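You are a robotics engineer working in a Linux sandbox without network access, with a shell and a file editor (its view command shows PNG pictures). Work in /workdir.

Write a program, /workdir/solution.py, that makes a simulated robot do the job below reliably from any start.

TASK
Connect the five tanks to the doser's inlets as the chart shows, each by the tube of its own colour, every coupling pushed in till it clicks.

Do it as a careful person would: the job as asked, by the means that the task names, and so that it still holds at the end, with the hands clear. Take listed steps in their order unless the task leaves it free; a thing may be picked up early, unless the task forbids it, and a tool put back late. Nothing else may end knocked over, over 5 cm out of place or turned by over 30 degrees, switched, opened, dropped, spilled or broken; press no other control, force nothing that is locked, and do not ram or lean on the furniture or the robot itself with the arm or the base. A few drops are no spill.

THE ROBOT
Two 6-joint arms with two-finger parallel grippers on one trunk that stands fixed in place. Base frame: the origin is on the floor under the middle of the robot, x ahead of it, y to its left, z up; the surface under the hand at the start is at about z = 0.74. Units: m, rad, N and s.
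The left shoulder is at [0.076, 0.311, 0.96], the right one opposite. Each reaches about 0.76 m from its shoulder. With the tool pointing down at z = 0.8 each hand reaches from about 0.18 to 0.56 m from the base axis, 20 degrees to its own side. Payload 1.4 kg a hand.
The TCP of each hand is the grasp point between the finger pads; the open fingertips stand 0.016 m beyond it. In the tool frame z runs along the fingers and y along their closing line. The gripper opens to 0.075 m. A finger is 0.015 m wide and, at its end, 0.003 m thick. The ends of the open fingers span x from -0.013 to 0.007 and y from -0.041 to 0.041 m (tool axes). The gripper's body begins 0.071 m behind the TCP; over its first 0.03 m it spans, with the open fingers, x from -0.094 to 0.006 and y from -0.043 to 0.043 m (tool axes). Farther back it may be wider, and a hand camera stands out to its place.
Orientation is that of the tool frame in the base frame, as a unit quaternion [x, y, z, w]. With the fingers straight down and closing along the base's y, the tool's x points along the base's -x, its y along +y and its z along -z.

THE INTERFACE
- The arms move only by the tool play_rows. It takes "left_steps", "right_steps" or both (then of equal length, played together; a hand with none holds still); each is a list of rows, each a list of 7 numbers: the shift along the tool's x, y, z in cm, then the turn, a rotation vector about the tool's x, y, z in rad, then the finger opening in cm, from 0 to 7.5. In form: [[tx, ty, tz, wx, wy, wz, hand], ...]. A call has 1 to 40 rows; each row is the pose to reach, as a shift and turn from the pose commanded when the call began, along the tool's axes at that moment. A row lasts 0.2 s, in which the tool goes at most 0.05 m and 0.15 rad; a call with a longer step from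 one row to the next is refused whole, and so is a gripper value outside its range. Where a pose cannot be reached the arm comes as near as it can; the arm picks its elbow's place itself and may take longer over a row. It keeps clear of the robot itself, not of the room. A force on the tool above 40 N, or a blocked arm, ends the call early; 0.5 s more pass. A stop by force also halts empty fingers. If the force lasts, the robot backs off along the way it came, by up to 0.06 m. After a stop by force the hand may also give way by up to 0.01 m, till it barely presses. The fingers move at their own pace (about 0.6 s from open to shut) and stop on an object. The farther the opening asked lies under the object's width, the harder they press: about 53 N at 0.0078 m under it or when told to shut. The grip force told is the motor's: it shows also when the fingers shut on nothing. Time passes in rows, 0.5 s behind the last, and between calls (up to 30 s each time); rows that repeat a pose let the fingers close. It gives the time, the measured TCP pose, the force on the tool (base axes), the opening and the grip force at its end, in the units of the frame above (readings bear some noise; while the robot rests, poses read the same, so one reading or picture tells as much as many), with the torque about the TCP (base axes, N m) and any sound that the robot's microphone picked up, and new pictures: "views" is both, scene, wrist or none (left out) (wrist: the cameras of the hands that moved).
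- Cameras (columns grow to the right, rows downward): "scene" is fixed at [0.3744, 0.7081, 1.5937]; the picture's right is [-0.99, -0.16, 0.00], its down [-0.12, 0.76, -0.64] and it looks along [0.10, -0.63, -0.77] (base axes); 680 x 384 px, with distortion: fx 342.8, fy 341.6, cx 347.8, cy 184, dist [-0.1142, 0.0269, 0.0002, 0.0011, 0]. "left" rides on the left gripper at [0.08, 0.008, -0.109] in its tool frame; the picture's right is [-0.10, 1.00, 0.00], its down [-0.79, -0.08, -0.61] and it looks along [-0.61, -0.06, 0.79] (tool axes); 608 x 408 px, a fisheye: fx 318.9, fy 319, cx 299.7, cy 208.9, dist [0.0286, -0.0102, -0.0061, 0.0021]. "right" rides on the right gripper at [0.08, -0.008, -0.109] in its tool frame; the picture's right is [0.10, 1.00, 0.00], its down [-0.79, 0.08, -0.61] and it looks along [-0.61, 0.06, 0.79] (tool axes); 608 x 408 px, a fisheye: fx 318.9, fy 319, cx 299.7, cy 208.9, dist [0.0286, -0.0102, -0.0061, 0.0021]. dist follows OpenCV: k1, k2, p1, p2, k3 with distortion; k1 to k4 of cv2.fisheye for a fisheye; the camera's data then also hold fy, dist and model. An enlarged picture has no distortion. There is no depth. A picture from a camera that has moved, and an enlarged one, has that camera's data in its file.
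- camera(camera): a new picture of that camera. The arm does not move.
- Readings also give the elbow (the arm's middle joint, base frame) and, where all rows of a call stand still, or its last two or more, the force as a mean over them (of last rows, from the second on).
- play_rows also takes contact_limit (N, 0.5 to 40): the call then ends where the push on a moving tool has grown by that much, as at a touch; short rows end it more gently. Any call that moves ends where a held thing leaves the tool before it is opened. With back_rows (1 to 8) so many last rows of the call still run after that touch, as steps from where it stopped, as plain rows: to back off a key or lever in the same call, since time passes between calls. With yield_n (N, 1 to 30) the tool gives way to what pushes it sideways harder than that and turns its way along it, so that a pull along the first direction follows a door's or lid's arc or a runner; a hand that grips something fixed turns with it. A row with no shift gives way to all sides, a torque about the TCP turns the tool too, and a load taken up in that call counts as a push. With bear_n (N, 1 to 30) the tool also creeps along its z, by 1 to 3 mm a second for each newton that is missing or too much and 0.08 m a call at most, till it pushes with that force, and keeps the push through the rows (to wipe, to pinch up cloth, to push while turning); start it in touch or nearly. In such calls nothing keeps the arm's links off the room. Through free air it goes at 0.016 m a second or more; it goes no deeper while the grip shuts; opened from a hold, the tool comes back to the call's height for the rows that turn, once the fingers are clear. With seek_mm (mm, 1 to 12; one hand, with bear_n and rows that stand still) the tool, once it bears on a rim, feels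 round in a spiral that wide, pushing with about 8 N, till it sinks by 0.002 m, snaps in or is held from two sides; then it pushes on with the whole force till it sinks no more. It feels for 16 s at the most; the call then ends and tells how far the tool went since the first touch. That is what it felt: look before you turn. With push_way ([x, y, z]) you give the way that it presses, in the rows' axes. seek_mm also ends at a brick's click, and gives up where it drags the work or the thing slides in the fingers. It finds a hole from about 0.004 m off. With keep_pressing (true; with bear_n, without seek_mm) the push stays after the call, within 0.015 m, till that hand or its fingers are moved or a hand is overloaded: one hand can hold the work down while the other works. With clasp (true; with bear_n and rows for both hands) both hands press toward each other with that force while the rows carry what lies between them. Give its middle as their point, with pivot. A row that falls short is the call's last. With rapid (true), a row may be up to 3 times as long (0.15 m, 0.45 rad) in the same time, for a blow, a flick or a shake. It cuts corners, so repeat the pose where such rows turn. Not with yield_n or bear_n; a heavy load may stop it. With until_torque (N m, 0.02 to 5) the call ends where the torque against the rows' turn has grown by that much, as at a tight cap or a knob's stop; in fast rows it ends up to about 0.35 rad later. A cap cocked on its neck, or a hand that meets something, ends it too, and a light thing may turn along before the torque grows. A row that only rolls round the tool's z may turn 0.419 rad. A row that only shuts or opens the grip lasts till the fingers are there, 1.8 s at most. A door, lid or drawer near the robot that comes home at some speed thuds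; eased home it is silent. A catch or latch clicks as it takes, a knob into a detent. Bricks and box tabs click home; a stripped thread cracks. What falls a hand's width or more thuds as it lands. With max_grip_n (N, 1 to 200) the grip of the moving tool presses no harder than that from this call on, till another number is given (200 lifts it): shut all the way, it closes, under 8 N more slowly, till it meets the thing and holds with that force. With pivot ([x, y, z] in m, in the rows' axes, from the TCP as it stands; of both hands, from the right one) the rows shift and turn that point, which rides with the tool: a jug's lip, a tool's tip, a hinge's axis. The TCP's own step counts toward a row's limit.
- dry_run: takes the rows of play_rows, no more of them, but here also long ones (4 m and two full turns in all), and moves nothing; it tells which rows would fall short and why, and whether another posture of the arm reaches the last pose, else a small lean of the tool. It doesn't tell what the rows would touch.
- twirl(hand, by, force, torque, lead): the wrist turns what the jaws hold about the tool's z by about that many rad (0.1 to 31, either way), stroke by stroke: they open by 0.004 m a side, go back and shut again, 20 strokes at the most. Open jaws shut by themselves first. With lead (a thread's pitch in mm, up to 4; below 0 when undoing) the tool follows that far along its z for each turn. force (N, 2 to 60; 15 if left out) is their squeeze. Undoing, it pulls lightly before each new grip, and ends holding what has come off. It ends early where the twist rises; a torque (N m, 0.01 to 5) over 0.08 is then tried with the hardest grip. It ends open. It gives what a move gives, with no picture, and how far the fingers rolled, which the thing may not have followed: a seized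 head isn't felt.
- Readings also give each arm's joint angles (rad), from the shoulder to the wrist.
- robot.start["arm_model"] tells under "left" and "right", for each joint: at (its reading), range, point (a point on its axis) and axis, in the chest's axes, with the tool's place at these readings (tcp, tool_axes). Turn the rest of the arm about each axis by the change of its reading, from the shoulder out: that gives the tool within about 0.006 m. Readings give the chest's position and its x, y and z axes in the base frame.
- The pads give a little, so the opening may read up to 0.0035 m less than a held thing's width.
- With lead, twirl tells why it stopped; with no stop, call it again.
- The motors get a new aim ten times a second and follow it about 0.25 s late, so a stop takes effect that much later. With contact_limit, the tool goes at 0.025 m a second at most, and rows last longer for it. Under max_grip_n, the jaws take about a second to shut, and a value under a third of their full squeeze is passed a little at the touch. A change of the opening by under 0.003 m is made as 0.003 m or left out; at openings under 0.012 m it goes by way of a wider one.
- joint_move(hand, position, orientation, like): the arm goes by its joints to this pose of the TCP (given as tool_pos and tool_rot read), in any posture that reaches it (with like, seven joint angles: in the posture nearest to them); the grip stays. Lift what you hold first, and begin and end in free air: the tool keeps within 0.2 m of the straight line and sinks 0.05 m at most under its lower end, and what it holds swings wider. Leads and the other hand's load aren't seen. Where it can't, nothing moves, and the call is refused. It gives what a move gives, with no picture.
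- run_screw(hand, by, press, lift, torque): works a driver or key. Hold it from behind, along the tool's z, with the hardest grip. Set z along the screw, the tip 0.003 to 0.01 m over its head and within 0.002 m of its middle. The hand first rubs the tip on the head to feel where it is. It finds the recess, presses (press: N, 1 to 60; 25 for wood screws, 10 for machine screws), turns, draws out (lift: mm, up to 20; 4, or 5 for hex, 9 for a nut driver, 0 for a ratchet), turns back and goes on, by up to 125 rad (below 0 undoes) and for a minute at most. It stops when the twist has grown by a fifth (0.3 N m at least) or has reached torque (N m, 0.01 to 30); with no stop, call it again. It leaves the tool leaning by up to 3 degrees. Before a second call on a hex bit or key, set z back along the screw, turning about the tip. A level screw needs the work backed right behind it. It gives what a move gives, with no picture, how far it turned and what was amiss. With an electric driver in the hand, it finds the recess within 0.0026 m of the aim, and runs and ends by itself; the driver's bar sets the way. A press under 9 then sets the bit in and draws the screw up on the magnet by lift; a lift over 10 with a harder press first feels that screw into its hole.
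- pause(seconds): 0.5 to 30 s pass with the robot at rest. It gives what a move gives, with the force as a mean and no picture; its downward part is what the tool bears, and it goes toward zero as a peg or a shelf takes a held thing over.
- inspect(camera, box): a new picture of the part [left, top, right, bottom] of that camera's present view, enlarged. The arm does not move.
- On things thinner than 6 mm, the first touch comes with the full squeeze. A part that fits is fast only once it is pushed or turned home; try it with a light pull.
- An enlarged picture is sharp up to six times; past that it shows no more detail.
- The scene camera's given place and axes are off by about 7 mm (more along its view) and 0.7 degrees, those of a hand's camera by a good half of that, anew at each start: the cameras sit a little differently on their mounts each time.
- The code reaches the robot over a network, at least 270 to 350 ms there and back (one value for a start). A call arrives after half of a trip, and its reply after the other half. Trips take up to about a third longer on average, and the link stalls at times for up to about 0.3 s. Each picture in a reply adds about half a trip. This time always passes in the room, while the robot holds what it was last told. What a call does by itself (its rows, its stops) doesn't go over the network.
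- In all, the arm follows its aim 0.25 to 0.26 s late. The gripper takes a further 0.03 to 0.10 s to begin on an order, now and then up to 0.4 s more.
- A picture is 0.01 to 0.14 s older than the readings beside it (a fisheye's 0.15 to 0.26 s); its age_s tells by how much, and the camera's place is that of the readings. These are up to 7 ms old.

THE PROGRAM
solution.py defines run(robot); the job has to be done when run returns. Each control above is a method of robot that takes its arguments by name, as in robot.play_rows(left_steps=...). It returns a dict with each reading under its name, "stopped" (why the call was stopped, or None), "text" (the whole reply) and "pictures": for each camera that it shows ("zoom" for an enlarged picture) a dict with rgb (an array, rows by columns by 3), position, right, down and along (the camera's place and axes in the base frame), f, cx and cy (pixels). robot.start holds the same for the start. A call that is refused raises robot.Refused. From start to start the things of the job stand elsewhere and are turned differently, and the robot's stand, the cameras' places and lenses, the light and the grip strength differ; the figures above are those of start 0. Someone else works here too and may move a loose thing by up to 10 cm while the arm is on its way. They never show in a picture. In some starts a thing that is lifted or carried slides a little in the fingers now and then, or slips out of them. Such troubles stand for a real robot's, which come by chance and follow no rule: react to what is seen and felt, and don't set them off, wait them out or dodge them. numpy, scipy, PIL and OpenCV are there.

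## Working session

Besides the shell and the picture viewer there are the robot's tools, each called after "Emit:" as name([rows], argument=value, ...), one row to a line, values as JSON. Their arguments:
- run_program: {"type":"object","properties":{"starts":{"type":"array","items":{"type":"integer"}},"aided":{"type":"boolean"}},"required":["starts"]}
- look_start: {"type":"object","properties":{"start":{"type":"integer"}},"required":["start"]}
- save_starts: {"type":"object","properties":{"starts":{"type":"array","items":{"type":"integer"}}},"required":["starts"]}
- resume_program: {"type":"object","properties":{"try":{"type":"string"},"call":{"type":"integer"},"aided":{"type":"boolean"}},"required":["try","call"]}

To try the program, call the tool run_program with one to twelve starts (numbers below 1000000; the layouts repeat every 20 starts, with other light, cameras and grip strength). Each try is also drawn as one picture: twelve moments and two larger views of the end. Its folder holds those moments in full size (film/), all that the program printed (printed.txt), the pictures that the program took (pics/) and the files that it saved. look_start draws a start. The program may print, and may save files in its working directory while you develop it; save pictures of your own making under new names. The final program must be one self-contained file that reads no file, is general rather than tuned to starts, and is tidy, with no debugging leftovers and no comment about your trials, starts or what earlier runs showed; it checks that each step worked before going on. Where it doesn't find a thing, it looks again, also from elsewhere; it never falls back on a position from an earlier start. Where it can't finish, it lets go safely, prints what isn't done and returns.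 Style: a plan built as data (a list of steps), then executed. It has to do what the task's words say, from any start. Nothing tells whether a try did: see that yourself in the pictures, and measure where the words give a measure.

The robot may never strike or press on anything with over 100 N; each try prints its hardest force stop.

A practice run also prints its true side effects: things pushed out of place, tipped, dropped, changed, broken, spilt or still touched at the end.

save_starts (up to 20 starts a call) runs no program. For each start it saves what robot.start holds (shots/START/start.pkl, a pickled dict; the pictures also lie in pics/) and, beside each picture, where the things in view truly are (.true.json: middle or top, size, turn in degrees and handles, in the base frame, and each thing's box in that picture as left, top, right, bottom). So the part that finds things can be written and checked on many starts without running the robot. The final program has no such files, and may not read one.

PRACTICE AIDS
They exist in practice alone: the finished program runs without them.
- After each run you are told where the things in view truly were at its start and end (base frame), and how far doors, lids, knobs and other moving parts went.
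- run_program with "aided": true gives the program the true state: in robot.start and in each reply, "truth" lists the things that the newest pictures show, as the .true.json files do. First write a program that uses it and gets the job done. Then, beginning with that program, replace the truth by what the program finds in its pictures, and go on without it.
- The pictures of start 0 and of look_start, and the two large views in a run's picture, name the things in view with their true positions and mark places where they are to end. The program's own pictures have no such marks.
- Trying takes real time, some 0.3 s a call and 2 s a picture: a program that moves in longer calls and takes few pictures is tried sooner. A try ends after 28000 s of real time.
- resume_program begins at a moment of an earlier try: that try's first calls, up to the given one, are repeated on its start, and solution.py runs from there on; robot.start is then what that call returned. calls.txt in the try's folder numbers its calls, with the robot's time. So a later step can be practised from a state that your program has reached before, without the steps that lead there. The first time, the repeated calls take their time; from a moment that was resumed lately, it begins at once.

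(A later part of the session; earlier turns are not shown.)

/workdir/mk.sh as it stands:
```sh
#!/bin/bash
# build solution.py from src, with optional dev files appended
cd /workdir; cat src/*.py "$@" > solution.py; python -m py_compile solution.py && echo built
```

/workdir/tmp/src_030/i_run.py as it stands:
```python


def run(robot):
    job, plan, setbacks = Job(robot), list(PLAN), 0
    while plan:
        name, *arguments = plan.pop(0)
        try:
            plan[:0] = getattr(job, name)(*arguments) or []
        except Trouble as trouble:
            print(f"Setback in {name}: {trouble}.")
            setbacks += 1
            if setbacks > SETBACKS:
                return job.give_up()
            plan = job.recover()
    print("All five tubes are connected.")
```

```bash
cd /workdir && cat src/a_base.py src/h_job.py
```

```text
"""Connects five tanks to a doser's inlets as the chart shows.

The arms are soft and their readings are off by degrees, so each one is first
calibrated on the two rows of sockets, and every grasp and every push is then
aimed with the hand's own camera. A tube is always carried by both of its ends,
because a free end springs over the edge of the table.
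"""
import itertools
from contextlib import suppress
from dataclasses import dataclass, replace

import cv2
import numpy as np
from scipy.ndimage import gaussian_filter1d, map_coordinates
from scipy.optimize import least_squares, linear_sum_assignment
from scipy.sparse import coo_matrix
from scipy.sparse.csgraph import dijkstra
from scipy.spatial.transform import Rotation
from scipy.stats import siegelslopes

# The equipment (m).
TABLE = 0.74
SOCKET_HEIGHT = 0.05
PITCH = {"rack": 0.052, "doser": 0.050}
SLEEVE_RADIUS, SLEEVE_HALF, BEVEL, STEM, CONE = 0.0075, 0.014, 0.0008, 0.014, 0.008
# The stem, the cone and the tube as balls on a sleeve's axis: place and radius.
BEYOND_SLEEVE = [(0.015, 0.0035), (0.018, 0.0035), (0.022, 0.0035), (0.026, 0.0035), (-0.015, 0.005),
                 (-0.018, 0.0048), (-0.022, 0.0042), (-0.026, 0.004), (-0.031, 0.004)]
TUBE_RADIUS, TUBE_LENGTH = 0.0025, 0.585
# Boxes round the rack and the doser: from and to what depth behind the face, half width, top.
BODIES = {"rack": [(0.0, 0.09, 0.14, 0.82), (0.012, 0.09, 0.128, 0.91), (0.035, 0.062, 0.12, 0.925)],
          "doser": [(0.0, 0.16, 0.135, 0.862), (0.02, 0.16, 0.12, 0.877)]}
# The robot keeps its hands from its own trunk: at these heights, by its own reckoning, they stay ahead of these x.
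TRUNK = (0.87, 0.90, 1.0, 1.05), (0.174, 0.16, 0.14, 0.12)
# By how much the fit of a sleeve's outline is started turned (rad) and shifted along the sleeve.
GUESSES = (0, 0), (0, -0.006), (-0.25, 0), (0.25, 0), (0, 0.006), (-0.5, 0), (0.5, 0)
# Colour: hue, its tolerance (degrees) and the least saturation.
COLOURS = {"red": (3, 16, 0.42), "yellow": (50, 17, 0.42), "green": (135, 38, 0.30),
           "blue": (216, 24, 0.30), "purple": (283, 34, 0.26)}

# The arms, joint by joint from the shoulder out.
JOINTS = [0, 1, 3, 4, 5, 6]
STIFFNESS = np.array([80.0, 80.0, 80.0, 10.0, 10.0, 10.0])
FRICTION = np.array([0.005, 0.015, 0.014, 0.014, 0.010, 0.006])
# Within these limits an arm neither folds onto its own shoulder nor stretches out straight.
ROOM = np.array([[-2.0, 2.0], [-0.6, 2.0], [0.4, 2.72], [-2.0, 2.0], [0.0, 3.1], [-2.1, 2.1]])
ELBOW_UP = np.array([0.0, 0.5, 1.8, 0.7, 1.57, 0.0])
# Spread of an arm's errors: joints, base shift and tilt, camera shift and turn.
ERROR_SPREAD = np.array([0.04] * 6 + [0.008, 0.004, 0.004] + [0.005] * 2 + [0.005] * 3 + [0.007] * 3)
FINGER_END = np.array([0.003, 0.0015, 0.0145])
# The tilt at which the gripper clears the tanks while it plugs, and a sleeve's place in the tool frame then.
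PLUG_TILT = np.radians(47)
HELD = np.array([-0.001, 0.0, 0.014])
FINGERTIP = 0.016
HOVER = 0.05
# A stem first touches the face this far under its hole, where the camera sees over the sleeve.
DIP = 0.012
# Where it then tries the hole, to the left and up, and the forces (N) of such a touch.
SEARCH = 0.001 * np.array([(0, 0)] * 3 + [(0, 2.5), (0, -2.5), (2.5, 0), (-2.5, 0), (0, 5), (0, -5)])
TOUCH = 2, 4, 6, 7, 7, 7
# The pushes that click it home: each one's force, how deep the stem must be in for it, and by how many degrees the
# hand rocks for it, since a stem that is not level jams half way.
THRUSTS = (24, 0.0015, 0), (31, 0.004, 0), (31, 0.004, 5), (31, 0.004, -3), (31, 0.004, 9), (34, 0.004, 2)
TILTS = PLUG_TILT - 3 * np.pi / 180, PLUG_TILT + 14 * np.pi / 180
# The way a tube is lifted: how far before the face, z, the share of its length between the hands, the ends' yaw.
LIFT = (0.11, 0.80, 0.95, 90), (0.21, 0.81, 0.88, 65), (0.24, 0.97, 0.86, 60)
# Ends are put down no farther right than this y, and no farther left than this from the middle of the bench.
SIDE_LIMITS = -0.50, 0.44
ROW_OF = {"left": "rack", "right": "doser"}

# Where the hands look for the sockets from: x, y between them, z and tilt (degrees).
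SEARCH_VIEWS = [(0.32, 0.10, 0.94, 45), (0.33, 0.20, 0.92, 47), (0.33, 0.0, 0.92, 47), (0.35, 0.10, 0.90, 52),
                (0.32, -0.10, 0.94, 45), (0.32, 0.30, 0.94, 45)]
# For each hand: how far before the face, y from the middle of its own row, z, yaw and tilt (degrees).
CALIBRATION_VIEWS = [((0.11, 0.0, 0.87, 0, 50), (0.11, 0.0, 0.87, 0, 50)),
                     ((0.15, 0.20, 0.92, -25, 47), (0.13, 0.22, 0.91, 15, 47)),
                     ((0.14, 0.04, 0.98, 0, 20), (0.14, 0.02, 0.98, 0, 20)),
                     ((0.13, -0.24, 0.91, -15, 47), (0.15, -0.20, 0.92, 25, 47)),
                     ((0.18, -0.12, 0.95, -5, 32), (0.18, -0.10, 0.95, 10, 32))]

# Where the right hand looks at the chart from: how far before the face, y from the middle of the bench, and z.
CHART_VIEWS = [(0.07, -0.13, 1.02), (0.07, -0.17, 1.04), (0.07, -0.08, 1.0), (0.05, -0.24, 1.06), (0.08, -0.13, 0.96)]

# Where both hands look at the table from, the next entry after each setback: how far before the face, and shifts in y.
TABLE_VIEWS = [(0.14, (0.11, -0.11)), (0.17, (0.17, 0.0, -0.17)), (0.11, (0.14, 0.03, -0.14))]

PLAN = [("find_sockets",), ("read_chart",), ("map_table",), ("choose",), ("check_couplings",), ("park",)]
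SETBACKS = 14

X, Y, Z = np.eye(3)
DEG = np.pi / 180
DOWN = np.diag([-1.0, 1.0, -1.0])
# In the tool frame, the way that a sleeve held for plugging points.
AHEAD = np.array([-np.sin(PLUG_TILT), 0.0, np.cos(PLUG_TILT)])


class Trouble(Exception):
    """A step did not work."""


# ---------------------------------------------------------------- geometry

def unit(v):
    return v / (np.linalg.norm(v, axis=-1, keepdims=True) + 1e-12)


def rot(vector):
    return cv2.Rodrigues(np.asarray(vector, float))[0]


def rotvec(matrix):
    return Rotation.from_matrix(matrix).as_rotvec()


def heading(yaw):
    return np.array([np.cos(yaw), np.sin(yaw), 0.0])


def pose_of(point, yaw=0.0, tilt=0.0, lean=0.0):
    """A pose is a place and three angles: the fingers point down, tip forward
    by the tilt and sideways by the lean, and forward is the yaw's heading."""
    return np.array([*point, yaw, tilt, lean], float)


def axes_of(pose):
    return rot(Z * pose[3]) @ rot(X * pose[5]) @ rot(-Y * pose[4]) @ DOWN


def angles_of(axes):
    yaw, lean, back = Rotation.from_matrix(axes @ DOWN).as_euler("ZXY")
    return yaw, -back, lean


def placing(local, point, yaw, tilt=0.0, lean=0.0):
    """The pose that brings a point of the tool frame to a point of the room."""
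    pose = pose_of(point, yaw, tilt, lean)
    pose[:3] -= axes_of(pose) @ local
    return pose


class Arm:
    """Kinematics, calibration and state of one arm."""

    def __init__(self, name, start):
        model, chest = start["arm_model"][name], np.array(start["chest position"])
        self.name = name
        self.side = 1 if name == "left" else -1
        self.axis = unit(np.array(model["axis"])[JOINTS])
        self.point = np.array(model["point"])[JOINTS] + chest
        self.at = np.array(model["at"])[JOINTS]
        self.range = np.array(model["range"])[JOINTS]
        self.tcp = np.array(model["tcp"]) + chest
        self.tool = Rotation.from_matrix(np.array(model["tool_axes"]).T).as_matrix()
        self.error = np.zeros(len(ERROR_SPREAD))
        self.read(start)
        self.command, self.sure = self.q.copy(), False
        self.opening = self.width
        self.held = None
        self.balance = np.ones(3, np.float32)
        self.hidden = None
        picture = start["pictures"][name]
        place, axes = self.chain(self.q)[:2]
        camera = np.array([picture["right"], picture["down"], picture["along"]]).T
        self.mount = axes.T @ (picture["position"] - place), Rotation.from_matrix(axes.T @ camera).as_matrix()
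        self.lens = picture

    def read(self, reply):
        self.q = np.array(reply[self.name + "_joint angles"])[JOINTS]
        self.width = reply[self.name + "_width"]
        self.force = np.array(reply[self.name + "_contact_force"])

    @property
    def holds(self):
        return self.held is not None and -0.0038 < self.width - 2 * self.held.radius < 0.001

    def chain(self, q):
        """The tool's place and axes and the joints' axes and points, as the robot reckons them."""
        turn, shift, axes, points = np.eye(3), np.zeros(3), [], []
        for axis, point, angle in zip(self.axis, self.point, q - self.at):
            axes.append(turn @ axis)
            points.append(turn @ point + shift)
            step = rot(axis * angle)
            shift = shift + turn @ (point - step @ point)
            turn = turn @ step
        return turn @ self.tcp + shift, turn @ self.tool, np.array(axes), np.array(points)

    def frame(self, q):
        """The same as they truly are."""
        place, tool, axes, points = self.chain(q + self.error[:6])
        tilt, foot = rot([*self.error[9:11], 0.0]), self.point[0]
        origin = foot + self.error[6:9]
        return tilt @ (place - foot) + origin, tilt @ tool, axes @ tilt.T, (points - foot) @ tilt.T + origin

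    def pose(self, q=None):
        place, tool = self.frame(self.q if q is None else q)[:2]
        return pose_of(place, *angles_of(tool))

    def locate(self, local):
        place, tool = self.frame(self.q)[:2]
        return place + tool @ local

    def jacobian(self, q, point):
        axes, points = self.frame(q)[2:]
        return np.c_[np.cross(axes, point - points), axes].T

    def solve(self, pose, seed=None):
        """The joint readings at a pose, or None if it is out of reach."""
        goal = axes_of(pose)
        if seed is None:
            bearing = np.arctan2(*(pose[:3] - self.point[0])[1::-1])
            seed = ELBOW_UP + self.side * np.array([-bearing, 0, 0, 0, 0, pose[3] - bearing])
        q = np.array(seed)
        for _ in range(30):
            place, tool, axes, points = self.frame(q)
            miss = np.r_[pose[:3] - place, rotvec(goal @ tool.T)]
            if np.abs(miss).max() < 1e-5:
                return q
            slope = np.c_[np.cross(axes, place - points), axes].T
            q = q + np.clip(np.linalg.solve(slope.T @ slope + 1e-6 * np.eye(6), slope.T @ miss), -0.4, 0.4)
        return None

    def reaches(self, pose, margin=0.04):
        q = self.solve(pose)
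        return q is not None and all(np.all((q > limits[:, 0] + margin) & (q < limits[:, 1] - margin))
                                     for limits in (self.range, ROOM))

    def nearest(self, pose):
        """The pose, drawn in toward the shoulder till it is within reach."""
        easy = np.r_[max(pose[0], 0.34), self.side * 0.3, 0.9, pose[3:]]
        return next((step for step in np.linspace(pose, easy, 25) if self.reaches(step)), easy)


class View:
    """A picture of a hand's camera, placed by the arm's calibration."""

    def __init__(self, arm, picture):
        self.arm, self.q, self.width = arm, arm.q.copy(), arm.width
        self.raw = picture["rgb"]
        self.focal = np.array([picture["f"], picture.get("fy", picture["f"])])
        self.centre = np.array([picture["cx"], picture["cy"]])
        self.fisheye = np.array(picture["dist"]) if picture.get("model") == "fisheye" else None
        self.whole = self if self.fisheye is not None else View(arm, arm.lens)
        self.place()

    def place(self):
        self.tcp, self.tool = self.arm.frame(self.q)[:2]
        self.eye = self.tcp + self.tool @ (self.arm.mount[0] + self.arm.error[11:14])
        self.axes = self.tool @ rot(self.arm.error[14:17]) @ self.arm.mount[1]

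    @property
    def rgb(self):
        return self.raw * self.arm.balance

    def bend(self, angle):
        return 1 + np.polyval([*self.fisheye[::-1], 0], angle ** 2)

    def project(self, points):
        local = (points - self.eye) @ self.axes
        if self.fisheye is None:
            return local[..., :2] / local[..., 2:] * self.focal + self.centre
        off = np.hypot(local[..., 0], local[..., 1]) + 1e-12
        angle = np.minimum(np.arctan2(off, local[..., 2]), 1.4)
        return local[..., :2] * (angle * self.bend(angle) / off)[..., None] * self.focal + self.centre

    def rays(self, pixels):
        flat = (np.asarray(pixels, float) - self.centre) / self.focal
        if self.fisheye is None:
            return unit(np.concatenate([flat, np.ones_like(flat[..., :1])], -1)) @ self.axes.T
        angle = off = np.linalg.norm(flat, axis=-1, keepdims=True) + 1e-12
        for _ in range(8):
            angle = off / self.bend(angle)
        return np.concatenate([flat * np.sin(angle) / off, np.cos(angle)], -1) @ self.axes.T

    def sample(self, points, image=None, outside=0):
        """The picture's values at a grid of points of the room."""
        pixels = self.project(points).astype(np.float32)
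        return cv2.remap(self.rgb if image is None else image, pixels[..., 0], pixels[..., 1],
                         cv2.INTER_LINEAR, borderValue=outside)

    def sees(self, points):
        """Which of a grid of points lie in the picture, and not behind the open fingers."""
        inside = self.sample(points, np.ones(self.raw.shape[:2], np.float32)) > 0.99
        return inside & (self.whole.sample(points, self.arm.hidden, 1) < 0.5)


def grid(origin, down, across, rows, columns):
    return origin + np.multiply.outer(rows, down)[:, None] + np.multiply.outer(columns, across)[None]


def colour_labels(rgb, strength=1.0):
    """For each pixel the number of its tube colour, or -1. With less strength, paler colours count too."""
    hue, saturation, value = cv2.split(cv2.cvtColor(rgb.astype(np.float32) / 255, cv2.COLOR_RGB2HSV))
    labels = np.full(hue.shape, -1)
    for number, (middle, tolerance, least) in enumerate(COLOURS.values()):
        labels[(np.abs((hue - middle + 180) % 360 - 180) < tolerance) & (saturation > strength * least) & (value > 0.16)] = number
    return labels


def disc(diameter):
    return cv2.getStructuringElement(cv2.MORPH_ELLIPSE, (diameter, diameter))


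# ----------------------------------------------------------------- the job

class Job:
    """The steps of the job. Each checks itself and raises Trouble if it did not work."""

    def __init__(self, robot):
        self.rig = Rig(robot)
        self.arms = self.rig.arms
        self.bench = self.digits = self.table = None
        self.clicked, self.failed, self.shifted, self.pushed = set(), [], [], []
        self.setbacks = 0
        self.up = 0

    @property
    def holding(self):
        return [arm for arm in self.arms if arm.held]

    def rise(self, arms, height, pace=0.04):
        """Takes hands that are lower straight up and away from the panels."""
        goals = {arm: arm.pose() for arm in arms if arm.pose()[2] < height - 0.01}
        for pose in goals.values():
            pose[[0, 2]] = min(pose[0], self.bench.face - 0.06), height
        if goals:
            self.rig.reach(goals, pace)
< truncated lines 327-391 >
...0 for arm in grasps})
        for arm, grasp in grasps.items():
            arm.held = grasp
        if all(arm.holds for arm in grasps):
            rig.move({arm: grasp.pose(0.02) for arm, grasp in grasps.items()}, 0.015)
        if missed := [arm for arm in grasps if not arm.holds]:
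            self.failed += [expected[arm] for arm in missed]
            self.put_down({arm: grasp.pose() for arm, grasp in grasps.items()})
            raise Trouble(f"the {missed[0].name} hand missed its tube")

    def put_down(self, poses):
        """Lowers the held ends onto the table and lets go of them."""
        self.rig.lower(poses)
        self.rig.grip({arm: arm.held.opening + 0.002 for arm in poses})
        for arm in poses:
            arm.held = None
        self.rig.reach({arm: pose + pose_of(HOVER * Z) for arm, pose in poses.items()}, 0.02)

    def check_hold(self):
        for arm in self.holding:
            if not arm.holds:
                raise Trouble(f"the {arm.name} hand has lost the {arm.held.colour} tube")

    def span(self):
        """The length of the tube between the two hands."""
        return TUBE_LENGTH - sum(arm.held.reach for arm in self.holding)

    def shift(self, arm, point, yaw, height):
        """Draws or swings the held end to another place, that high over the table."""
        start = arm.held.pose(height)
        goal = carrying(arm, self.bench, np.r_[(point - arm.held.reach * heading(yaw))[:2], arm.held.point[2]], yaw)
        self.rig.reach({arm: start}, 0.015)
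        self.rig.reach({arm: goal + pose_of(height * Z)}, 0.012)
        self.check_hold()
        self.put_down({arm: goal})

    def lay(self):
        """Lays the held tube straight, with its ends free and beside the loops."""
        for arm in self.holding:
            if arm.held.stem and arm.locate(arm.held.stem[0])[0] > self.bench.face - 0.015:
                self.rig.move({arm: arm.pose() - pose_of(0.04 * X)}, 0.01)
        places = {arm: laying_place(arm, self.table) for arm in self.holding}
        poses = {arm: carrying(arm, self.bench, place, arm.side * 90 * DEG) for arm, place in places.items()}
        self.rise(self.holding, TABLE + 0.15, 0.025)
        for height in (0.15, 0.03):
            self.rig.reach({arm: pose + pose_of(height * Z) for arm, pose in poses.items()}, 0.015)
        self.put_down(poses)

    def lift(self):
        """Draws the tube out from under the loops and takes it up, so that whatever lies on it slides off."""
        if len(self.holding) == 1:
            return self.rise(self.holding, 0.86)
        middle = np.mean([arm.held.point[1] for arm in self.holding])
        for back, height, share, yaw in LIFT:
            self.rig.move({arm: carrying(arm, self.bench, np.array([min(arm.held.point[0], self.bench.face - back),
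                                                                    middle + arm.side * share * self.span() / 2, height]),
                                         arm.side * yaw * DEG) for arm in self.holding}, 0.02)
            self.check_hold()

    def regrasp(self, arm):
        """Puts one end down, with the other hand following, and takes its sleeve ready for plugging."""
        rig, other = self.rig, self.rig.other(arm)
        down, again = resting_place(arm, self.table)
        for height in (0.15, 0.03):
            goals = {arm: down.pose(height)}
            if other.held:
                point = down.point - 0.92 * self.span() * heading(down.yaw)
                goals[other] = carrying(other, self.bench, np.r_[point[:2], TABLE + 0.08 + 0.6 * height],
                                        down.yaw - arm.side * np.pi)
            rig.reach(goals, 0.025)
        self.check_hold()
        self.put_down({arm: down.pose()})
        self.take({arm: again}, 0.06)

    def ready(self, arm, colour, back, height):
        """The pose that holds the stem's tip that far before its socket and that high over it."""
        row = self.bench.rows[ROW_OF[arm.name]]
        point = self.bench.socket(colour, row.kind) - back * row.inward + height * Z
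        return placing(HELD, point - (SLEEVE_HALF + STEM) * row.inward, row.yaw, PLUG_TILT)

    def present(self):
        """Turns both ends to their sockets, high enough for the loop to clear the table, and looks how they are held."""
        self.rise(self.holding, 0.90, 0.025)
        for height in (0.15, 0.0):
            self.rig.move({arm: self.ready(arm, arm.held.colour, 0.03, height) for arm in self.holding}, 0.025)
            self.check_hold()
        for arm in self.holding:
            arm.held.stem = sight_stem(self.rig.zoom(arm, arm.locate(HELD), 0.055), arm.held.colour)
            if (arm.held.stem[0] - HELD) @ AHEAD < SLEEVE_HALF + STEM - 0.0055:
                raise Trouble(f"the {arm.name} fingers would meet the face before the coupling is home")

    def press(self, arm, tip, point, tilt, forces, afresh):
        """Presses the stem's tip at a point with one force after another; afresh, it first draws back and comes in
        straight. Each joint is commanded as far beyond its place as friction and the force hold it back."""
        row = self.bench.rows[ROW_OF[arm.name]]
        goal = arm.solve(placing(tip, point, row.yaw, tilt), arm.q)
        slope = arm.jacobian(goal, point)
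        advance, bend = np.linalg.solve(slope, np.r_[row.inward, 0, 0, 0]), slope[:3].T @ (row.inward + self.up * Z) / STIFFNESS
        lead = 0.7 * FRICTION * np.where(advance < 0, -1, 1)
        stops = [goal + lead + bend * force for force in forces]
        if afresh:
            stops[:0] = [goal - 0.013 * advance - 2 * lead] * 2 + list(goal + lead - np.outer([9, 6, 3, 0, 0], advance) / 1000)
        return "snap" in self.rig.run({arm: stops})["text"]

    def aim(self, arm):
        """Touches the face under the hole, where the camera sees over the sleeve. Gives the hole at the depth at
        which the stem's tip meets the face, that tip in the tool frame, the tilt that holds the stem level, and how
        far from its aim the tip comes to rest."""
        rig, colour, row = self.rig, arm.held.colour, self.bench.rows[ROW_OF[arm.name]]
        socket = self.bench.socket(colour, row.kind)
        (tip, tilt), dip, drift = arm.held.stem, DIP, np.zeros(3)
        for _ in range(7):
            point = socket + row.give * row.inward - dip * Z
            self.press(arm, tip, point - drift, tilt, TOUCH, True)
            miss = arm.locate(tip) - point
            deeper = miss @ row.inward
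            drift += 0.7 * (miss - deeper * row.inward)
            if miss[2] < 0.003:
                row.give += deeper
                if abs(deeper) < 0.002:
                    view = rig.zoom(arm, socket - dip * Z / 2, 0.06)
                    hole = sight_hole(view, row, socket + row.give * row.inward)
                    if hole is not None:
                        return hole, *sight_stem(view, colour), drift
                    dip += 0.004
        raise Trouble(f"the {colour} hole in the {row.kind} is not found")

    def thrust(self, arm, tip, tilt, home, hole):
        """Pushes a stem that has found its hole till it clicks."""
        row = self.bench.rows[ROW_OF[arm.name]]
        for force, depth, rock in THRUSTS:
            if (arm.locate(tip) - hole) @ row.inward < depth:
                break
            if self.press(arm, tip, home, np.clip(tilt + rock * DEG, *TILTS), [0, TOUCH[-1], force, force, force, 0], False):
                return True
        return False

    def plug(self, arm):
        """Gets the stem into its hole, each touch making up for the miss of the one before, and pushes it home."""
        colour, row = arm.held.colour, self.bench.rows[ROW_OF[arm.name]]
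        hole, tip, tilt, drift = self.aim(arm)
        aim, jams = hole + 0.002 * row.inward - drift, 0
        for offset in SEARCH @ [row.leftward, Z]:
            clicked = self.press(arm, tip, aim + offset, tilt, TOUCH, True)
            home, miss = aim + offset + 0.011 * row.inward, hole + offset - arm.locate(tip)
            if clicked or self.thrust(arm, tip, tilt, home, hole):
                self.clicked.add((colour, row.kind))
                self.bench.plugged.add((colour, row.kind))
                self.press(arm, tip, home, np.clip(arm.pose()[4], *TILTS), [TOUCH[-1], 20, 20, 0, 0], False)
                return self.let_go(arm)
            self.check_hold()
            jams += (arm.locate(tip) - hole) @ row.inward > 0.005
            if jams > 2:
                break
            aim = aim + 0.7 * (miss - row.inward * (miss @ row.inward))
        raise Trouble(f"the {colour} coupling did not click into the {row.kind}")

    def let_go(self, arm):
        self.rig.grip({arm: 0.026})
        arm.held = None
        away = arm.pose()
        away[:3] -= 0.05 * axes_of(away)[:, 2] - 0.02 * Z
        self.rig.move({arm: away}, 0.015)

    def check_couplings(self):
        """Looks from above at every coupling that has clicked; gives the steps for what is still to be done."""
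        bench, steps = self.bench, []
        for arm in self.arms:
            row, other = bench.rows[ROW_OF[arm.name]], self.rig.other(arm)
            gaps = {colour: None for colour in COLOURS if (colour, row.kind) in self.clicked}
            for aside in (0.0, 0.06, -0.06):
                if unseen := [colour for colour, gap in gaps.items() if gap is None]:
                    above = pose_of([bench.face - 0.03, row.middle[1] + arm.side * aside, 0.97], 0, 20 * DEG)
                    self.travel({arm: arm.nearest(above), other: self.parking(other)})
                    self.rig.call("pause", seconds=1)
                    for colour in unseen:
                        socket = bench.socket(colour, row.kind)
                        gaps[colour] = sight_gap(self.rig.zoom(arm, socket - 0.02 * row.inward, 0.08), colour, row, socket)
            seen = {colour: gap for colour, gap in gaps.items() if gap is not None}
            bench.plugged = {pair for pair in bench.plugged if pair[1] != row.kind} | {(colour, row.kind) for colour in seen}
            usual = np.median(list(seen.values())) if len(seen) > 2 else np.inf
            steps += [("push_home", arm, colour, gap - usual) for colour, gap in seen.items()
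                      if gap - usual > 0.0016 and self.pushed.count((arm, colour)) < 2]
        if steps or len(bench.connected) < len(COLOURS):
            return steps + PLAN[2:-1]

    def push_home(self, arm, colour, gap):
        """Grips a coupling that sits loose in its socket and pushes it in."""
        rig, row = self.rig, self.bench.rows[ROW_OF[arm.name]]
        self.pushed.append((arm, colour))
        arm.opening, pose = 0.03, self.ready(arm, colour, gap - STEM + 0.002, 0.0)
        self.travel({arm: pose + pose_of([-0.02, 0, 0.04]), rig.other(arm): self.parking(rig.other(arm))})
        rig.move({arm: pose}, 0.01)
        rig.settle({arm: pose})
        rig.grip({arm: 0.0})
        tip = HELD + (SLEEVE_HALF + STEM) * AHEAD
        if arm.width > SLEEVE_RADIUS:
            self.thrust(arm, tip, PLUG_TILT, arm.locate(tip) + gap * row.inward, arm.locate(tip) - STEM * row.inward)
        self.let_go(arm)

    def park(self):
        self.travel({arm: self.parking(arm) for arm in self.arms})

    def recover(self):
        """The steps that lead on after a setback."""
        self.setbacks += 1
        for arm in self.holding:
            if not arm.holds:
                arm.held = replace(arm.held, reach=0.025, stem=None) if arm.width > 0.002 else None
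        if self.digits is None:
            return list(PLAN)
        if len(self.bench.numbers) < 2 * len(COLOURS):
            return PLAN[1:]
        return [("lay",), *PLAN[-2:]] if self.holding else PLAN[-2 if self.setbacks % 3 == 2 else 2:]

    def give_up(self):
        """Lets go of the tube where it does no harm, takes the hands away and tells what is not done."""
        self.recover()
        with suppress(Trouble):
            if self.holding:
                self.lay()
        with suppress(Trouble):
            self.rig.grip({arm: 0.03 for arm in self.arms})
            if self.bench:
                self.park()
        print("Not done:", ", ".join(f"the {colour} tube at the {kind}" for colour in COLOURS for kind in PITCH
                                     if not self.bench or (colour, kind) not in self.bench.plugged) or "the last check")

    def plan_shift(self, cost, hard):
        """The steps that untwist two tubes or get an end into the open, if that is worth it."""
        options = []
        for arm, tube in itertools.product(self.arms, self.table.tubes.values()):
            count = self.shifted.count((arm, tube.colour))
            if grasp := cost > 1.2 and count < 3 and len(tube.loose) == 2 and best_grasp(arm, tube, self.table, self.failed, False):
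                after, point, yaw = best_shift(arm, grasp, self.table, hard)
                height = np.clip(tube.free(arm.side) / 4000, 0.02, 0.05) + 0.35 * grasp.reach
                gain = (cost - after) * (0.6 if grasp.reach else 1) - 0.2 * grasp.cost - count
                options.append((gain, [("take", {arm: grasp}), ("shift", arm, point, yaw, height)]))
        gain, steps = max(options, key=lambda option: option[0], default=(0, None))
        if gain > 0.7:
            self.shifted += [(arm, grasp.colour) for arm, grasp in steps[0][1].items()]
            return steps

    def plan_connection(self, grasps):
        """The steps that connect a tube."""
        if not all(grasps.values()):
            raise Trouble("no tube can be taken")
        return [("take", grasps), ("lift",), *[("regrasp", arm) for arm in grasps if not grasps[arm].tilt],
                ("present",), *[("plug", arm) for arm in grasps]]

    def choose(self):
        """The steps for the next tube."""
        lines = {colour: tube.line for colour, tube in self.table.tubes.items()}
        covers = [(upper, lower) for upper, lower, _ in self.table.covers]
        if len(self.bench.connected) == len(COLOURS):
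            return []
        if not lines:
            raise Trouble("no loose tube is seen")
        if begun := {colour: lines[colour] for colour, _ in self.bench.plugged if colour in lines}:
            lines, covers = begun, []
        grasps, hard = {}, []
        while True:
            (first, *_), cost = best_order(self.bench, lines, covers, hard)
            if first in grasps:
                break
            tube = self.table.tubes[first]
            grasps[first] = {arm: best_grasp(arm, tube, self.table, self.failed, True) for arm in self.arms if arm.side in tube.loose}
            hard += [(first, tube.spot(arm.side, 0)[0], grasp.cost if grasp else 60)
                     for arm, grasp in grasps[first].items() if not grasp or grasp.cost > 5]
        steps = (not begun and self.plan_shift(cost, hard)) or self.plan_connection(grasps[first])
        return steps + [("map_table",), ("choose",)]
```

```bash
cd /workdir && sed -n 24,95p src/h_job.py; cat src/i_run.py src/c_rig.py
```

```text
            pose[[0, 2]] = min(pose[0], self.bench.face - 0.06), height
        if goals:
            self.rig.reach(goals, pace)

    def travel(self, goals):
        """Brings empty hands to their poses by way of the free air over the tubes."""
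        self.rise(goals, 0.88)
        above = {arm: pose.copy() for arm, pose in goals.items()}
        for pose in above.values():
            pose[[0, 2]] = min(pose[0], self.bench.face - 0.10), max(pose[2], 0.88)
        self.rig.reach(above)
        self.rig.move(goals, 0.03)

    def parking(self, arm):
        return pose_of([self.bench.face - 0.14, np.clip(self.bench.middle, -0.05, 0.05) + arm.side * 0.4, 0.95])

    def find_sockets(self):
        self.bench, views = survey(self.rig)
        rack = self.bench.rows["rack"]
        shares = sum(label_colours(view, rack.sockets) for view in views if view.arm is self.arms[0])
        for number, index in zip(*linear_sum_assignment(-shares)):
            self.bench.numbers[list(COLOURS)[index], "rack"] = number
        self.digits = inlet_digits(self.bench.rows["doser"], views)

    def read_chart(self):
        arm, bench, numbers = self.arms[1], self.bench, {}
        middle = np.array([bench.face + 0.33, bench.middle, 1.0])
        for back, aside, height in CHART_VIEWS:
            self.rig.reach({arm: pose_of([bench.face - back, bench.middle + aside, height], 0, 60 * DEG)})
            for colour, shape in chart_lines(self.rig.zoom(arm, middle - 0.05 * Y, 0.5), middle).items():
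                if (self.digits @ shape).max() > 0.9:
                    numbers[colour, "doser"] = (self.digits @ shape).argmax()
            if len(set(numbers.values())) == len(COLOURS):
                return bench.numbers.update(numbers)
        raise Trouble("the chart could not be read")

    def map_table(self):
        bench, views = self.bench, []
        back, shifts = TABLE_VIEWS[self.setbacks % len(TABLE_VIEWS)]
        self.rise(self.arms, 0.9)
        for arm in self.arms:
            arm.opening = 0.075
        for shift in shifts:
            self.rig.reach({arm: pose_of([bench.face - back, bench.middle + shift + arm.side * 0.22, 0.97], 0, -2 * DEG)
                            for arm in self.arms})
            views += self.rig.look(self.arms)
            views += [self.rig.zoom(arm, np.array([bench.face - 0.11, arm.pose()[1], TABLE]), 0.29) for arm in self.arms]
        self.table = TableMap(bench, views, self.table)

    def take(self, grasps, stray=0.02):
        """Aims each hand at its end, which may lie that far from where it is expected, and grips it."""
        rig, expected = self.rig, {arm: grasp.point for arm, grasp in grasps.items()}
        for arm, grasp in grasps.items():
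            arm.opening = grasp.opening
        self.travel({arm: grasps[arm].pose(HOVER) if arm in grasps else self.parking(arm)
                     for arm in self.arms if not arm.held})
        for size, height in ((0.05 + 2 * stray, HOVER), (0.07, 0.02)):
            for arm, grasp in grasps.items():
                self.failed.append(expected[arm])
                sight = sight_tube if grasp.reach else sight_sleeve
                grasp.point, grasp.yaw = sight(rig.zoom(arm, grasp.point, size), grasp.colour, grasp.point, grasp.yaw, size)
                if np.linalg.norm(grasp.point - expected[arm]) > stray or grasp.clearance(arm, self.bench, 0) < -0.002:
                    raise Trouble(f"the {grasp.colour} tube has moved")
                self.failed.pop()
            rig.move({arm: grasp.pose(height) for arm, grasp in grasps.items()}, 0.02)
            rig.settle({arm: grasp.pose(height) for arm, grasp in grasps.items()}, 0.0015, 2)
        rig.lower({arm: grasp.pose() for arm, grasp in grasps.items()})
        rig.grip({arm: 0.0 for arm in grasps})
        for arm, grasp in grasps.items():
            arm.held = grasp
        if all(arm.holds for arm in grasps):
            rig.move({arm: grasp.pose(0.02) for arm, grasp in grasps.items()}, 0.015)


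def run(robot):
    job, plan = Job(robot), list(PLAN)
    while plan:
        name, *arguments = plan.pop(0)
        try:
            plan[:0] = getattr(job, name)(*arguments) or []
        except Trouble as trouble:
            print(f"Setback in {name}: {trouble}.")
            if job.setbacks == SETBACKS:
                return job.give_up()
            plan = job.recover()
    print("All five tubes are connected.")


# ------------------------------------------------------------------ motion

class Rig:
    """The robot's controls, in terms of true poses."""

    def __init__(self, robot):
        self.robot = robot
        self.arms = [Arm(name, robot.start) for name in ("left", "right")]

    def other(self, arm):
        return self.arms[arm is self.arms[0]]

    def call(self, control, **arguments):
        try:
            reply = getattr(self.robot, control)(**arguments)
        except self.robot.Refused as refusal:
            raise Trouble(f"a call was refused: {refusal}")
        if "clock" in reply:
            for arm in self.arms:
                arm.read(reply)
        return reply

    def play(self, paths, **options):
        """Runs each arm through its list of joint commands."""
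        for arm, path in paths.items():
            place, tool = arm.chain(arm.command)[:2]
            options[arm.name + "_steps"] = [
                np.r_[100 * (goal - place) @ tool, rotvec(tool.T @ axes), 100 * arm.opening].tolist()
                for goal, axes, _, _ in map(arm.chain, path)]
        reply = self.call("play_rows", **options)
        short = "out of reach" in reply["text"]
        for arm, path in paths.items():
            arm.command, arm.sure = (arm.q.copy(), False) if short or reply["stopped"] else (path[-1], arm.sure)
        if short:
            self.confirm(paths)
            raise Trouble("a pose was out of reach")
        return reply

    def confirm(self, arms):
        """Rows count from the commanded pose, which a stop leaves only roughly known; this sets it anew."""
        for arm in arms:
            if not arm.sure:
                place, tool = arm.chain(arm.command)[:2]
                with suppress(Trouble):
                    self.call("joint_move", hand=arm.name, position=place.tolist(), like=np.insert(arm.command, 2, 0).tolist(),
                              orientation=Rotation.from_matrix(tool).as_quat().tolist())
                    arm.sure = True

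    def run(self, paths, **options):
        """The same for paths of any length, with rows put in between where a step is too long."""
        paths, parts = {arm: np.array([arm.command, *path]) for arm, path in paths.items()}, 1
        for arm, path in paths.items():
            tools = [arm.chain(q)[:2] for q in path]
            parts = np.maximum(parts, [np.ceil(max(np.linalg.norm(b[0] - a[0]) / 0.045, np.linalg.norm(rotvec(a[1].T @ b[1])) / 0.135))
                                       for a, b in itertools.pairwise(tools)]).astype(int)
        paths = {arm: np.concatenate([np.linspace(*path[k:k + 2], count + 1)[1:] for k, count in enumerate(parts)])
                 for arm, path in paths.items()}
        for first in range(0, parts.sum(), 40):
            reply = self.play({arm: path[first:first + 40] for arm, path in paths.items()}, **options)
            if reply["stopped"]:
                break
        return reply

    def move(self, goals, pace=0.04):
        if stopped := self.run(self.lines(goals, pace))["stopped"]:
            raise Trouble(stopped)
        self.confirm(goals)

    def reach(self, goals, pace=0.04):
        """Moves the hands as near to their poses as they can come."""
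        self.move({arm: arm.nearest(pose) for arm, pose in goals.items()}, pace)

    def lower(self, poses):
        """Brings the hands down to poses at the table, the last stretch one at a time and by touch."""
        self.move({arm: pose + pose_of(0.006 * Z) for arm, pose in poses.items()}, 0.007)
        for arm, pose in poses.items():
            for limit in (6, 10):
                self.run(self.lines({arm: pose - pose_of(0.014 * Z)}, 0.0025), contact_limit=limit)
                if arm.pose()[2] < pose[2] + 0.003:
                    break

    def lines(self, goals, pace):
        """The commands that move the hands together on straight lines, leading each joint by its friction."""
        starts = {arm: arm.pose(arm.command) for arm in goals}
        changes = [goal - starts[arm] for arm, goal in goals.items()]
        count = 1 + int(max(max(np.linalg.norm(c[:3]) / pace, np.abs(c[3:]).sum() / (3 * pace)) for c in changes))
        paths = {}
        for arm, goal in goals.items():
            path = [arm.q]
            for pose in np.linspace(starts[arm], goal, count + 1)[1:]:
                if (q := arm.solve(pose, path[-1])) is None:
                    if (q := arm.solve(goal)) is None:
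                        raise Trouble(f"the {arm.name} hand cannot reach {goal[:3].round(2)}")
                    path = np.linspace(arm.q, q, count + 1)
                    break
                path.append(q)
            lead = 0.7 * FRICTION * np.clip(np.diff(path, axis=0) / 0.003, -1, 1)
            paths[arm] = np.clip(path[1:] + lead, *arm.range.T)
        return paths

    def settle(self, goals, tolerance=0.001, tries=4):
        """Works the hands to their poses against the joints' friction."""
        for _ in range(tries):
            paths = {}
            for arm, pose in goals.items():
                goal, off = arm.solve(pose, arm.q), pose - arm.pose()
                if goal is not None and max(np.linalg.norm(off[:3]), 0.07 * np.abs(off[3:]).max()) > tolerance:
                    way = np.sign(goal - arm.q)
                    command = goal + way * np.maximum((arm.command - arm.q) * way, 0.7 * FRICTION)
                    command = np.where(np.abs(goal - arm.q) < 0.0015, arm.command, command)
                    paths[arm] = [np.clip(command, *arm.range.T)] * 2
            if not paths:
                return
            self.run(paths)

    def grip(self, openings):
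        for arm, opening in openings.items():
            arm.opening = opening
        self.run({arm: [arm.command] * 4 for arm in openings})

    def look(self, arms):
        reply = self.run({arm: [arm.command] for arm in arms}, views="wrist")
        return [View(arm, reply["pictures"][arm.name]) for arm in arms]

    def zoom(self, arm, point, size):
        """An enlarged view, that wide at the point."""
        view = View(arm, arm.lens)
        limit = np.array(view.raw.shape[1::-1])
        half = min(size / 2 / np.linalg.norm(point - view.eye) * view.focal[0], limit[1] / 2 - 1)
        middle = np.clip(view.project(point), half, limit - half)
        box = np.r_[middle - half, middle + half].astype(int).tolist()
        return View(arm, self.call("inspect", camera=arm.name, box=box)["pictures"]["zoom"])
```

```bash
cd /workdir && ./mk.sh dev/wrap.py dev/e22.py
```

```text
built
```

Emit:
run_program(starts=[81,83,84,87,95,94])

```text
start 81: the program ran to its end; ended at 1298 s after 776 calls; force stops 0; side effects: none; picture: runs/035_start81/film.png
truly, at the start (base frame, m): green tube middle [0.412, 0.091, 0.75]; green coupling middle [0.446, 0.379, 0.747], turned -174.0 degrees; green coupling middle [0.337, -0.192, 0.747], turned 162.0 degrees; yellow tube middle [0.387, 0.153, 0.744]; yellow coupling middle [0.38, 0.441, 0.752], turned -11.0 degrees; yellow coupling middle [0.406, -0.138, 0.747], turned 0.0 degrees; blue tube middle [0.275, 0.147, 0.743]; blue coupling middle [0.276, 0.441, 0.747], turned 0.0 degrees; blue coupling middle [0.274, -0.146, 0.747], turned 0.0 degrees; red tube middle [0.409, 0.236, 0.744]; red coupling middle [0.431, 0.528, 0.748], turned -10.0 degrees; red coupling middle [0.418, -0.057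, 0.747], turned 5.0 degrees; purple tube middle [0.388, 0.318, 0.744]; purple coupling middle [0.373, 0.61, 0.748], turned 1.0 degrees; purple coupling middle [0.436, 0.032, 0.748], turned 20.0 degrees; filter column middle [0.338, -0.629, 0.782], turned -180.0 degrees
truly, at the end (base frame, m): green tube middle [0.326, 0.277, 0.765]; green coupling middle [0.444, 0.469, 0.79], turned -89.0 degrees; green coupling middle [0.444, 0.085, 0.79], turned 90.0 degrees; yellow tube middle [0.307, 0.276, 0.763]; yellow coupling middle [0.444, 0.417, 0.79], turned -90.0 degrees; yellow coupling middle [0.444, 0.135, 0.79], turned 91.0 degrees; blue tube middle [0.326, 0.178, 0.759]; blue coupling middle [0.444, 0.365, 0.79], turned -90.0 degrees; blue coupling middle [0.444, -0.015, 0.79], turned 90.0 degrees; red tube middle [0.323, 0.127, 0.766]; red coupling middle [0.444, 0.313, 0.79], turned -89.0 degrees; red coupling middle [0.444, -0.065, 0.79], turned 90.0 degrees; purple tube middle [0.303, 0.148, 0.759]; purple coupling middle [0.444, 0.261, 0.79], turned -90.0 degrees; purple coupling middle [0.444, 0.035, 0.79], turned 90.0 degrees; filter column middle [0.338, -0.629, 0.782], turned -180.0 degrees
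5 776 sy sp sg b P P sp sg p P P sy [417 take: the right hand missed its tube] sr r P P g P P y P P

start 83: the program ran to its end; ended at 1764 s after 1101 calls; force stops 1, the hardest at 40 N; side effects: none; picture: runs/035_start83/film.png
truly, at the start (base frame, m): green tube middle [0.411, -0.051, 0.744]; green coupling middle [0.373, 0.239, 0.747], turned 3.0 degrees; green coupling middle [0.434, -0.34, 0.747], turned -4.0 degrees; yellow tube middle [0.488, 0.04, 0.746]; yellow coupling middle [0.477, 0.332, 0.748], turned 6.0 degrees; yellow coupling middle [0.482, -0.253, 0.748], turned -2.0 degrees; blue tube middle [0.32, 0.04, 0.743]; blue coupling middle [0.318, 0.333, 0.747], turned 0.0 degrees; blue coupling middle [0.322, -0.253, 0.747], turned 0.0 degrees; red tube middle [0.491, 0.164, 0.745]; red coupling middle [0.502, 0.456, 0.748], turned -3.0 degrees; red coupling middle [0.47, -0.127, 0.748], turned -8.0 degrees; purple tube middle [0.424, 0.038, 0.743]; purple coupling middle [0.446, 0.328, 0.747], turned 1.0 degrees; purple coupling middle [0.38, -0.25, 0.747], turned -7.0 degrees; filter column middle [0.388, -0.779, 0.782], turned -180.0 degrees
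truly, at the end (base frame, m): green tube middle [0.378, 0.127, 0.76]; green coupling middle [0.494, 0.319, 0.79], turned -90.0 degrees; green coupling middle [0.494, -0.065, 0.79], turned 90.0 degrees; yellow tube middle [0.359, 0.131, 0.763]; yellow coupling middle [0.494, 0.267, 0.79], turned -89.0 degrees; yellow coupling middle [0.494, -0.015, 0.79], turned 90.0 degrees; blue tube middle [0.377, 0.02, 0.762]; blue coupling middle [0.494, 0.215, 0.79], turned -90.0 degrees; blue coupling middle [0.494, -0.165, 0.79], turned 89.0 degrees; red tube middle [0.378, -0.027, 0.762]; red coupling middle [0.494, 0.163, 0.79], turned -89.0 degrees; red coupling middle [0.494, -0.215, 0.79], turned 89.0 degrees; purple tube middle [0.371, -0.025, 0.777]; purple coupling middle [0.494, 0.111, 0.79], turned 90.0 degrees; purple coupling middle [0.494, -0.115, 0.79], turned -90.0 degrees
5 1101 sy sp sy sp sg r P P b P P sy y P P sg g P P [659 take: the right hand missed its tube] p [729 regrasp: the purple tube has moved] L p [815 regrasp: the right hand missed its tube] L [852 take: the purple coupling is not seen where it was] [869 take: the purple coupling is not seen where it was] sp [937 take: the purple coupling is not seen where it was] sp p P P

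start 84: the program ran to its end; ended at 1257 s after 732 calls; force stops 0; side effects: none; picture: runs/035_start84/film.png
truly, at the start (base frame, m): green tube middle [0.428, -0.006, 0.745]; green coupling middle [0.379, 0.283, 0.748], turned 13.0 degrees; green coupling middle [0.45, -0.298, 0.747], turned 0.0 degrees; yellow tube middle [0.459, 0.142, 0.743]; yellow coupling middle [0.46, 0.431, 0.747], turned -12.0 degrees; yellow coupling middle [0.465, -0.15, 0.747], turned -4.0 degrees; blue tube middle [0.45, 0.014, 0.744]; blue coupling middle [0.496, 0.302, 0.747], turned -3.0 degrees; blue coupling middle [0.397, -0.273, 0.747], turned -9.0 degrees; red tube middle [0.395, 0.105, 0.743]; red coupling middle [0.394, 0.398, 0.747], turned 3.0 degrees; red coupling middle [0.402, -0.188, 0.747], turned 1.0 degrees; purple tube middle [0.355, 0.09, 0.743]; purple coupling middle [0.361, 0.383, 0.747], turned -1.0 degrees; purple coupling middle [0.35, -0.203, 0.747], turned -1.0 degrees; filter column middle [0.388, -0.729, 0.782], turned -180.0 degrees
truly, at the end (base frame, m): green tube middle [0.375, 0.179, 0.763]; green coupling middle [0.494, 0.369, 0.79], turned -90.0 degrees; green coupling middle [0.494, -0.015, 0.79], turned 90.0 degrees; yellow tube middle [0.357, 0.173, 0.762]; yellow coupling middle [0.494, 0.317, 0.79], turned -90.0 degrees; yellow coupling middle [0.494, 0.035, 0.79], turned 91.0 degrees; blue tube middle [0.373, 0.074, 0.768]; blue coupling middle [0.494, 0.265, 0.79], turned -90.0 degrees; blue coupling middle [0.494, -0.115, 0.79], turned 90.0 degrees; red tube middle [0.373, 0.025, 0.77]; red coupling middle [0.494, 0.213, 0.79], turned -90.0 degrees; red coupling middle [0.494, -0.165, 0.79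], turned 91.0 degrees; purple tube middle [0.352, 0.05, 0.758]; purple coupling middle [0.494, 0.161, 0.79], turned -90.0 degrees; purple coupling middle [0.494, -0.065, 0.79], turned 90.0 degrees; filter column middle [0.388, -0.729, 0.782], turned -180.0 degrees
5 732 sb sb sy p P P sg g P P y [410 plug: a pose was out of reach] L y P P b P P r P P

start 87: the program ran to its end; ended at 1514 s after 881 calls; force stops 2, the hardest at 40 N; side effects: none; picture: runs/035_start87/film.png
truly, at the start (base frame, m): green tube middle [0.375, -0.032, 0.744]; green coupling middle [0.425, 0.256, 0.747], turned -13.0 degrees; green coupling middle [0.339, -0.323, 0.747], turned -8.0 degrees; yellow tube middle [0.436, 0.035, 0.743]; yellow coupling middle [0.446, 0.328, 0.747], turned -2.0 degrees; yellow coupling middle [0.429, -0.257, 0.747], turned -1.0 degrees; blue tube middle [0.266, 0.025, 0.743]; blue coupling middle [0.259, 0.318, 0.747], turned 1.0 degrees; blue coupling middle [0.272, -0.268, 0.747], turned 1.0 degrees; red tube middle [0.4, 0.169, 0.744]; red coupling middle [0.46, 0.456, 0.747], turned -11.0 degrees; red coupling middle [0.337, -0.117, 0.747], turned -17.0 degrees; purple tube middle [0.322, 0.07, 0.743]; purple coupling middle [0.34, 0.363, 0.747], turned -3.0 degrees; purple coupling middle [0.306, -0.222, 0.747], turned -3.0 degrees
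truly, at the end (base frame, m): green tube middle [0.326, 0.127, 0.765]; green coupling middle [0.444, 0.319, 0.79], turned -90.0 degrees; green coupling middle [0.444, -0.065, 0.79], turned 90.0 degrees; yellow tube middle [0.308, 0.124, 0.759]; yellow coupling middle [0.444, 0.267, 0.79], turned -90.0 degrees; yellow coupling middle [0.444, -0.015, 0.79], turned 90.0 degrees; blue tube middle [0.325, 0.023, 0.762]; blue coupling middle [0.444, 0.215, 0.79], turned -90.0 degrees; blue coupling middle [0.444, -0.165, 0.79], turned 90.0 degrees; red tube middle [0.323, -0.024, 0.766]; red coupling middle [0.444, 0.163, 0.79], turned -90.0 degrees; red coupling middle [0.444, -0.215, 0.79], turned 90.0 degrees; purple tube middle [0.301, 0.0, 0.763]; purple coupling middle [0.444, 0.111, 0.79], turned -91.0 degrees; purple coupling middle [0.444, -0.115, 0.79], turned 90.0 degrees
5 881 sr sy sr sy sg sr sy [257 shift: stopped in row 3 (left hand): the held thing left the tool; ] sr b P P y P P g P P sr sr r P P p P P

start 95: the program ran to its end; ended at 1270 s after 728 calls; force stops 2, the hardest at 40 N; side effects: none; picture: runs/035_start95/film.png
truly, at the start (base frame, m): green tube middle [0.416, 0.171, 0.745]; green coupling middle [0.389, 0.462, 0.747], turned 9.0 degrees; green coupling middle [0.403, -0.12, 0.748], turned -7.0 degrees; yellow tube middle [0.402, 0.063, 0.747]; yellow coupling middle [0.423, 0.353, 0.747], turned 1.0 degrees; yellow coupling middle [0.337, -0.22, 0.747], turned -17.0 degrees; blue tube middle [0.319, 0.147, 0.743]; blue coupling middle [0.323, 0.44, 0.747], turned -1.0 degrees; blue coupling middle [0.314, -0.146, 0.747], turned -1.0 degrees; red tube middle [0.441, 0.232, 0.743]; red coupling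 middle [0.458, 0.524, 0.747], turned -4.0 degrees; red coupling middle [0.421, -0.06, 0.747], turned -3.0 degrees; purple tube middle [0.362, 0.254, 0.743]; purple coupling middle [0.359, 0.547, 0.747], turned 1.0 degrees; purple coupling middle [0.361, -0.04, 0.747], turned -2.0 degrees; filter column middle [0.388, -0.629, 0.782], turned -180.0 degrees
truly, at the end (base frame, m): green tube middle [0.374, 0.276, 0.768]; green coupling middle [0.494, 0.469, 0.79], turned -89.0 degrees; green coupling middle [0.494, 0.085, 0.79], turned 90.0 degrees; yellow tube middle [0.358, 0.273, 0.76]; yellow coupling middle [0.494, 0.417, 0.79], turned -90.0 degrees; yellow coupling middle [0.494, 0.135, 0.79], turned 91.0 degrees; blue tube middle [0.374, 0.176, 0.763]; blue coupling middle [0.494, 0.365, 0.79], turned -90.0 degrees; blue coupling middle [0.494, -0.015, 0.79], turned 90.0 degrees; red tube middle [0.373, 0.126, 0.769]; red coupling middle [0.494, 0.313, 0.79], turned -90.0 degrees; red coupling middle [0.494, -0.065, 0.79], turned 90.0 degrees; purple tube middle [0.352, 0.148, 0.761]; purple coupling middle [0.494, 0.261, 0.79], turned -90.0 degrees; purple coupling middle [0.494, 0.035, 0.79], turned 91.0 degrees; filter column middle [0.388, -0.629, 0.782], turned -180.0 degrees
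5 728 sy sy sy sr sg y P P b P P p P P g P P r P [649 plug: the right hand has lost the red tube] r P

start 94: the program ran to its end; ended at 1293 s after 747 calls; force stops 1, the hardest at 40 N; side effects: none; picture: runs/035_start94/film.png
truly, at the start (base frame, m): green tube middle [0.429, -0.082, 0.744]; green coupling middle [0.487, 0.205, 0.748], turned -15.0 degrees; green coupling middle [0.381, -0.371, 0.748], turned -9.0 degrees; yellow tube middle [0.479, 0.057, 0.743]; yellow coupling middle [0.473, 0.35, 0.747], turned 3.0 degrees; yellow coupling middle [0.482, -0.236, 0.747], turned 1.0 degrees; blue tube middle [0.379, -0.001, 0.744]; blue coupling middle [0.406, 0.289, 0.747], turned -1.0 degrees; blue coupling middle [0.358, -0.292, 0.747], turned 6.0 degrees; red tube middle [0.397, 0.06, 0.743]; red coupling middle [0.392, 0.353, 0.747], turned 0.0 degrees; red coupling middle [0.415, -0.233, 0.748], turned 4.0 degrees; purple tube middle [0.46, 0.142, 0.743]; purple coupling middle [0.458, 0.435, 0.747], turned 0.0 degrees; purple coupling middle [0.464, -0.151, 0.747], turned 1.0 degrees; filter column middle [0.388, -0.779, 0.782], turned -180.0 degrees
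truly, at the end (base frame, m): green tube middle [0.378, 0.126, 0.767]; green coupling middle [0.494, 0.319, 0.79], turned 90.0 degrees; green coupling middle [0.494, -0.065, 0.79], turned -90.0 degrees; yellow tube middle [0.359, 0.124, 0.76]; yellow coupling middle [0.494, 0.267, 0.79], turned -90.0 degrees; yellow coupling middle [0.494, -0.015, 0.79], turned 90.0 degrees; blue tube middle [0.373, 0.026, 0.769]; blue coupling middle [0.494, 0.215, 0.79], turned -90.0 degrees; blue coupling middle [0.494, -0.165, 0.79], turned 90.0 degrees; red tube middle [0.373, -0.026, 0.768]; red coupling middle [0.494, 0.163, 0.79], turned -90.0 degrees; red coupling middle [0.494, -0.215, 0.79], turned 90.0 degrees; purple tube middle [0.352, 0.0, 0.76]; purple coupling middle [0.494, 0.111, 0.79], turned -90.0 degrees; purple coupling middle [0.494, -0.115, 0.79], turned 90.0 degrees
5 747 sg sg sg sy sb sr sy sp y P P g P P p P P r P P b P P
```

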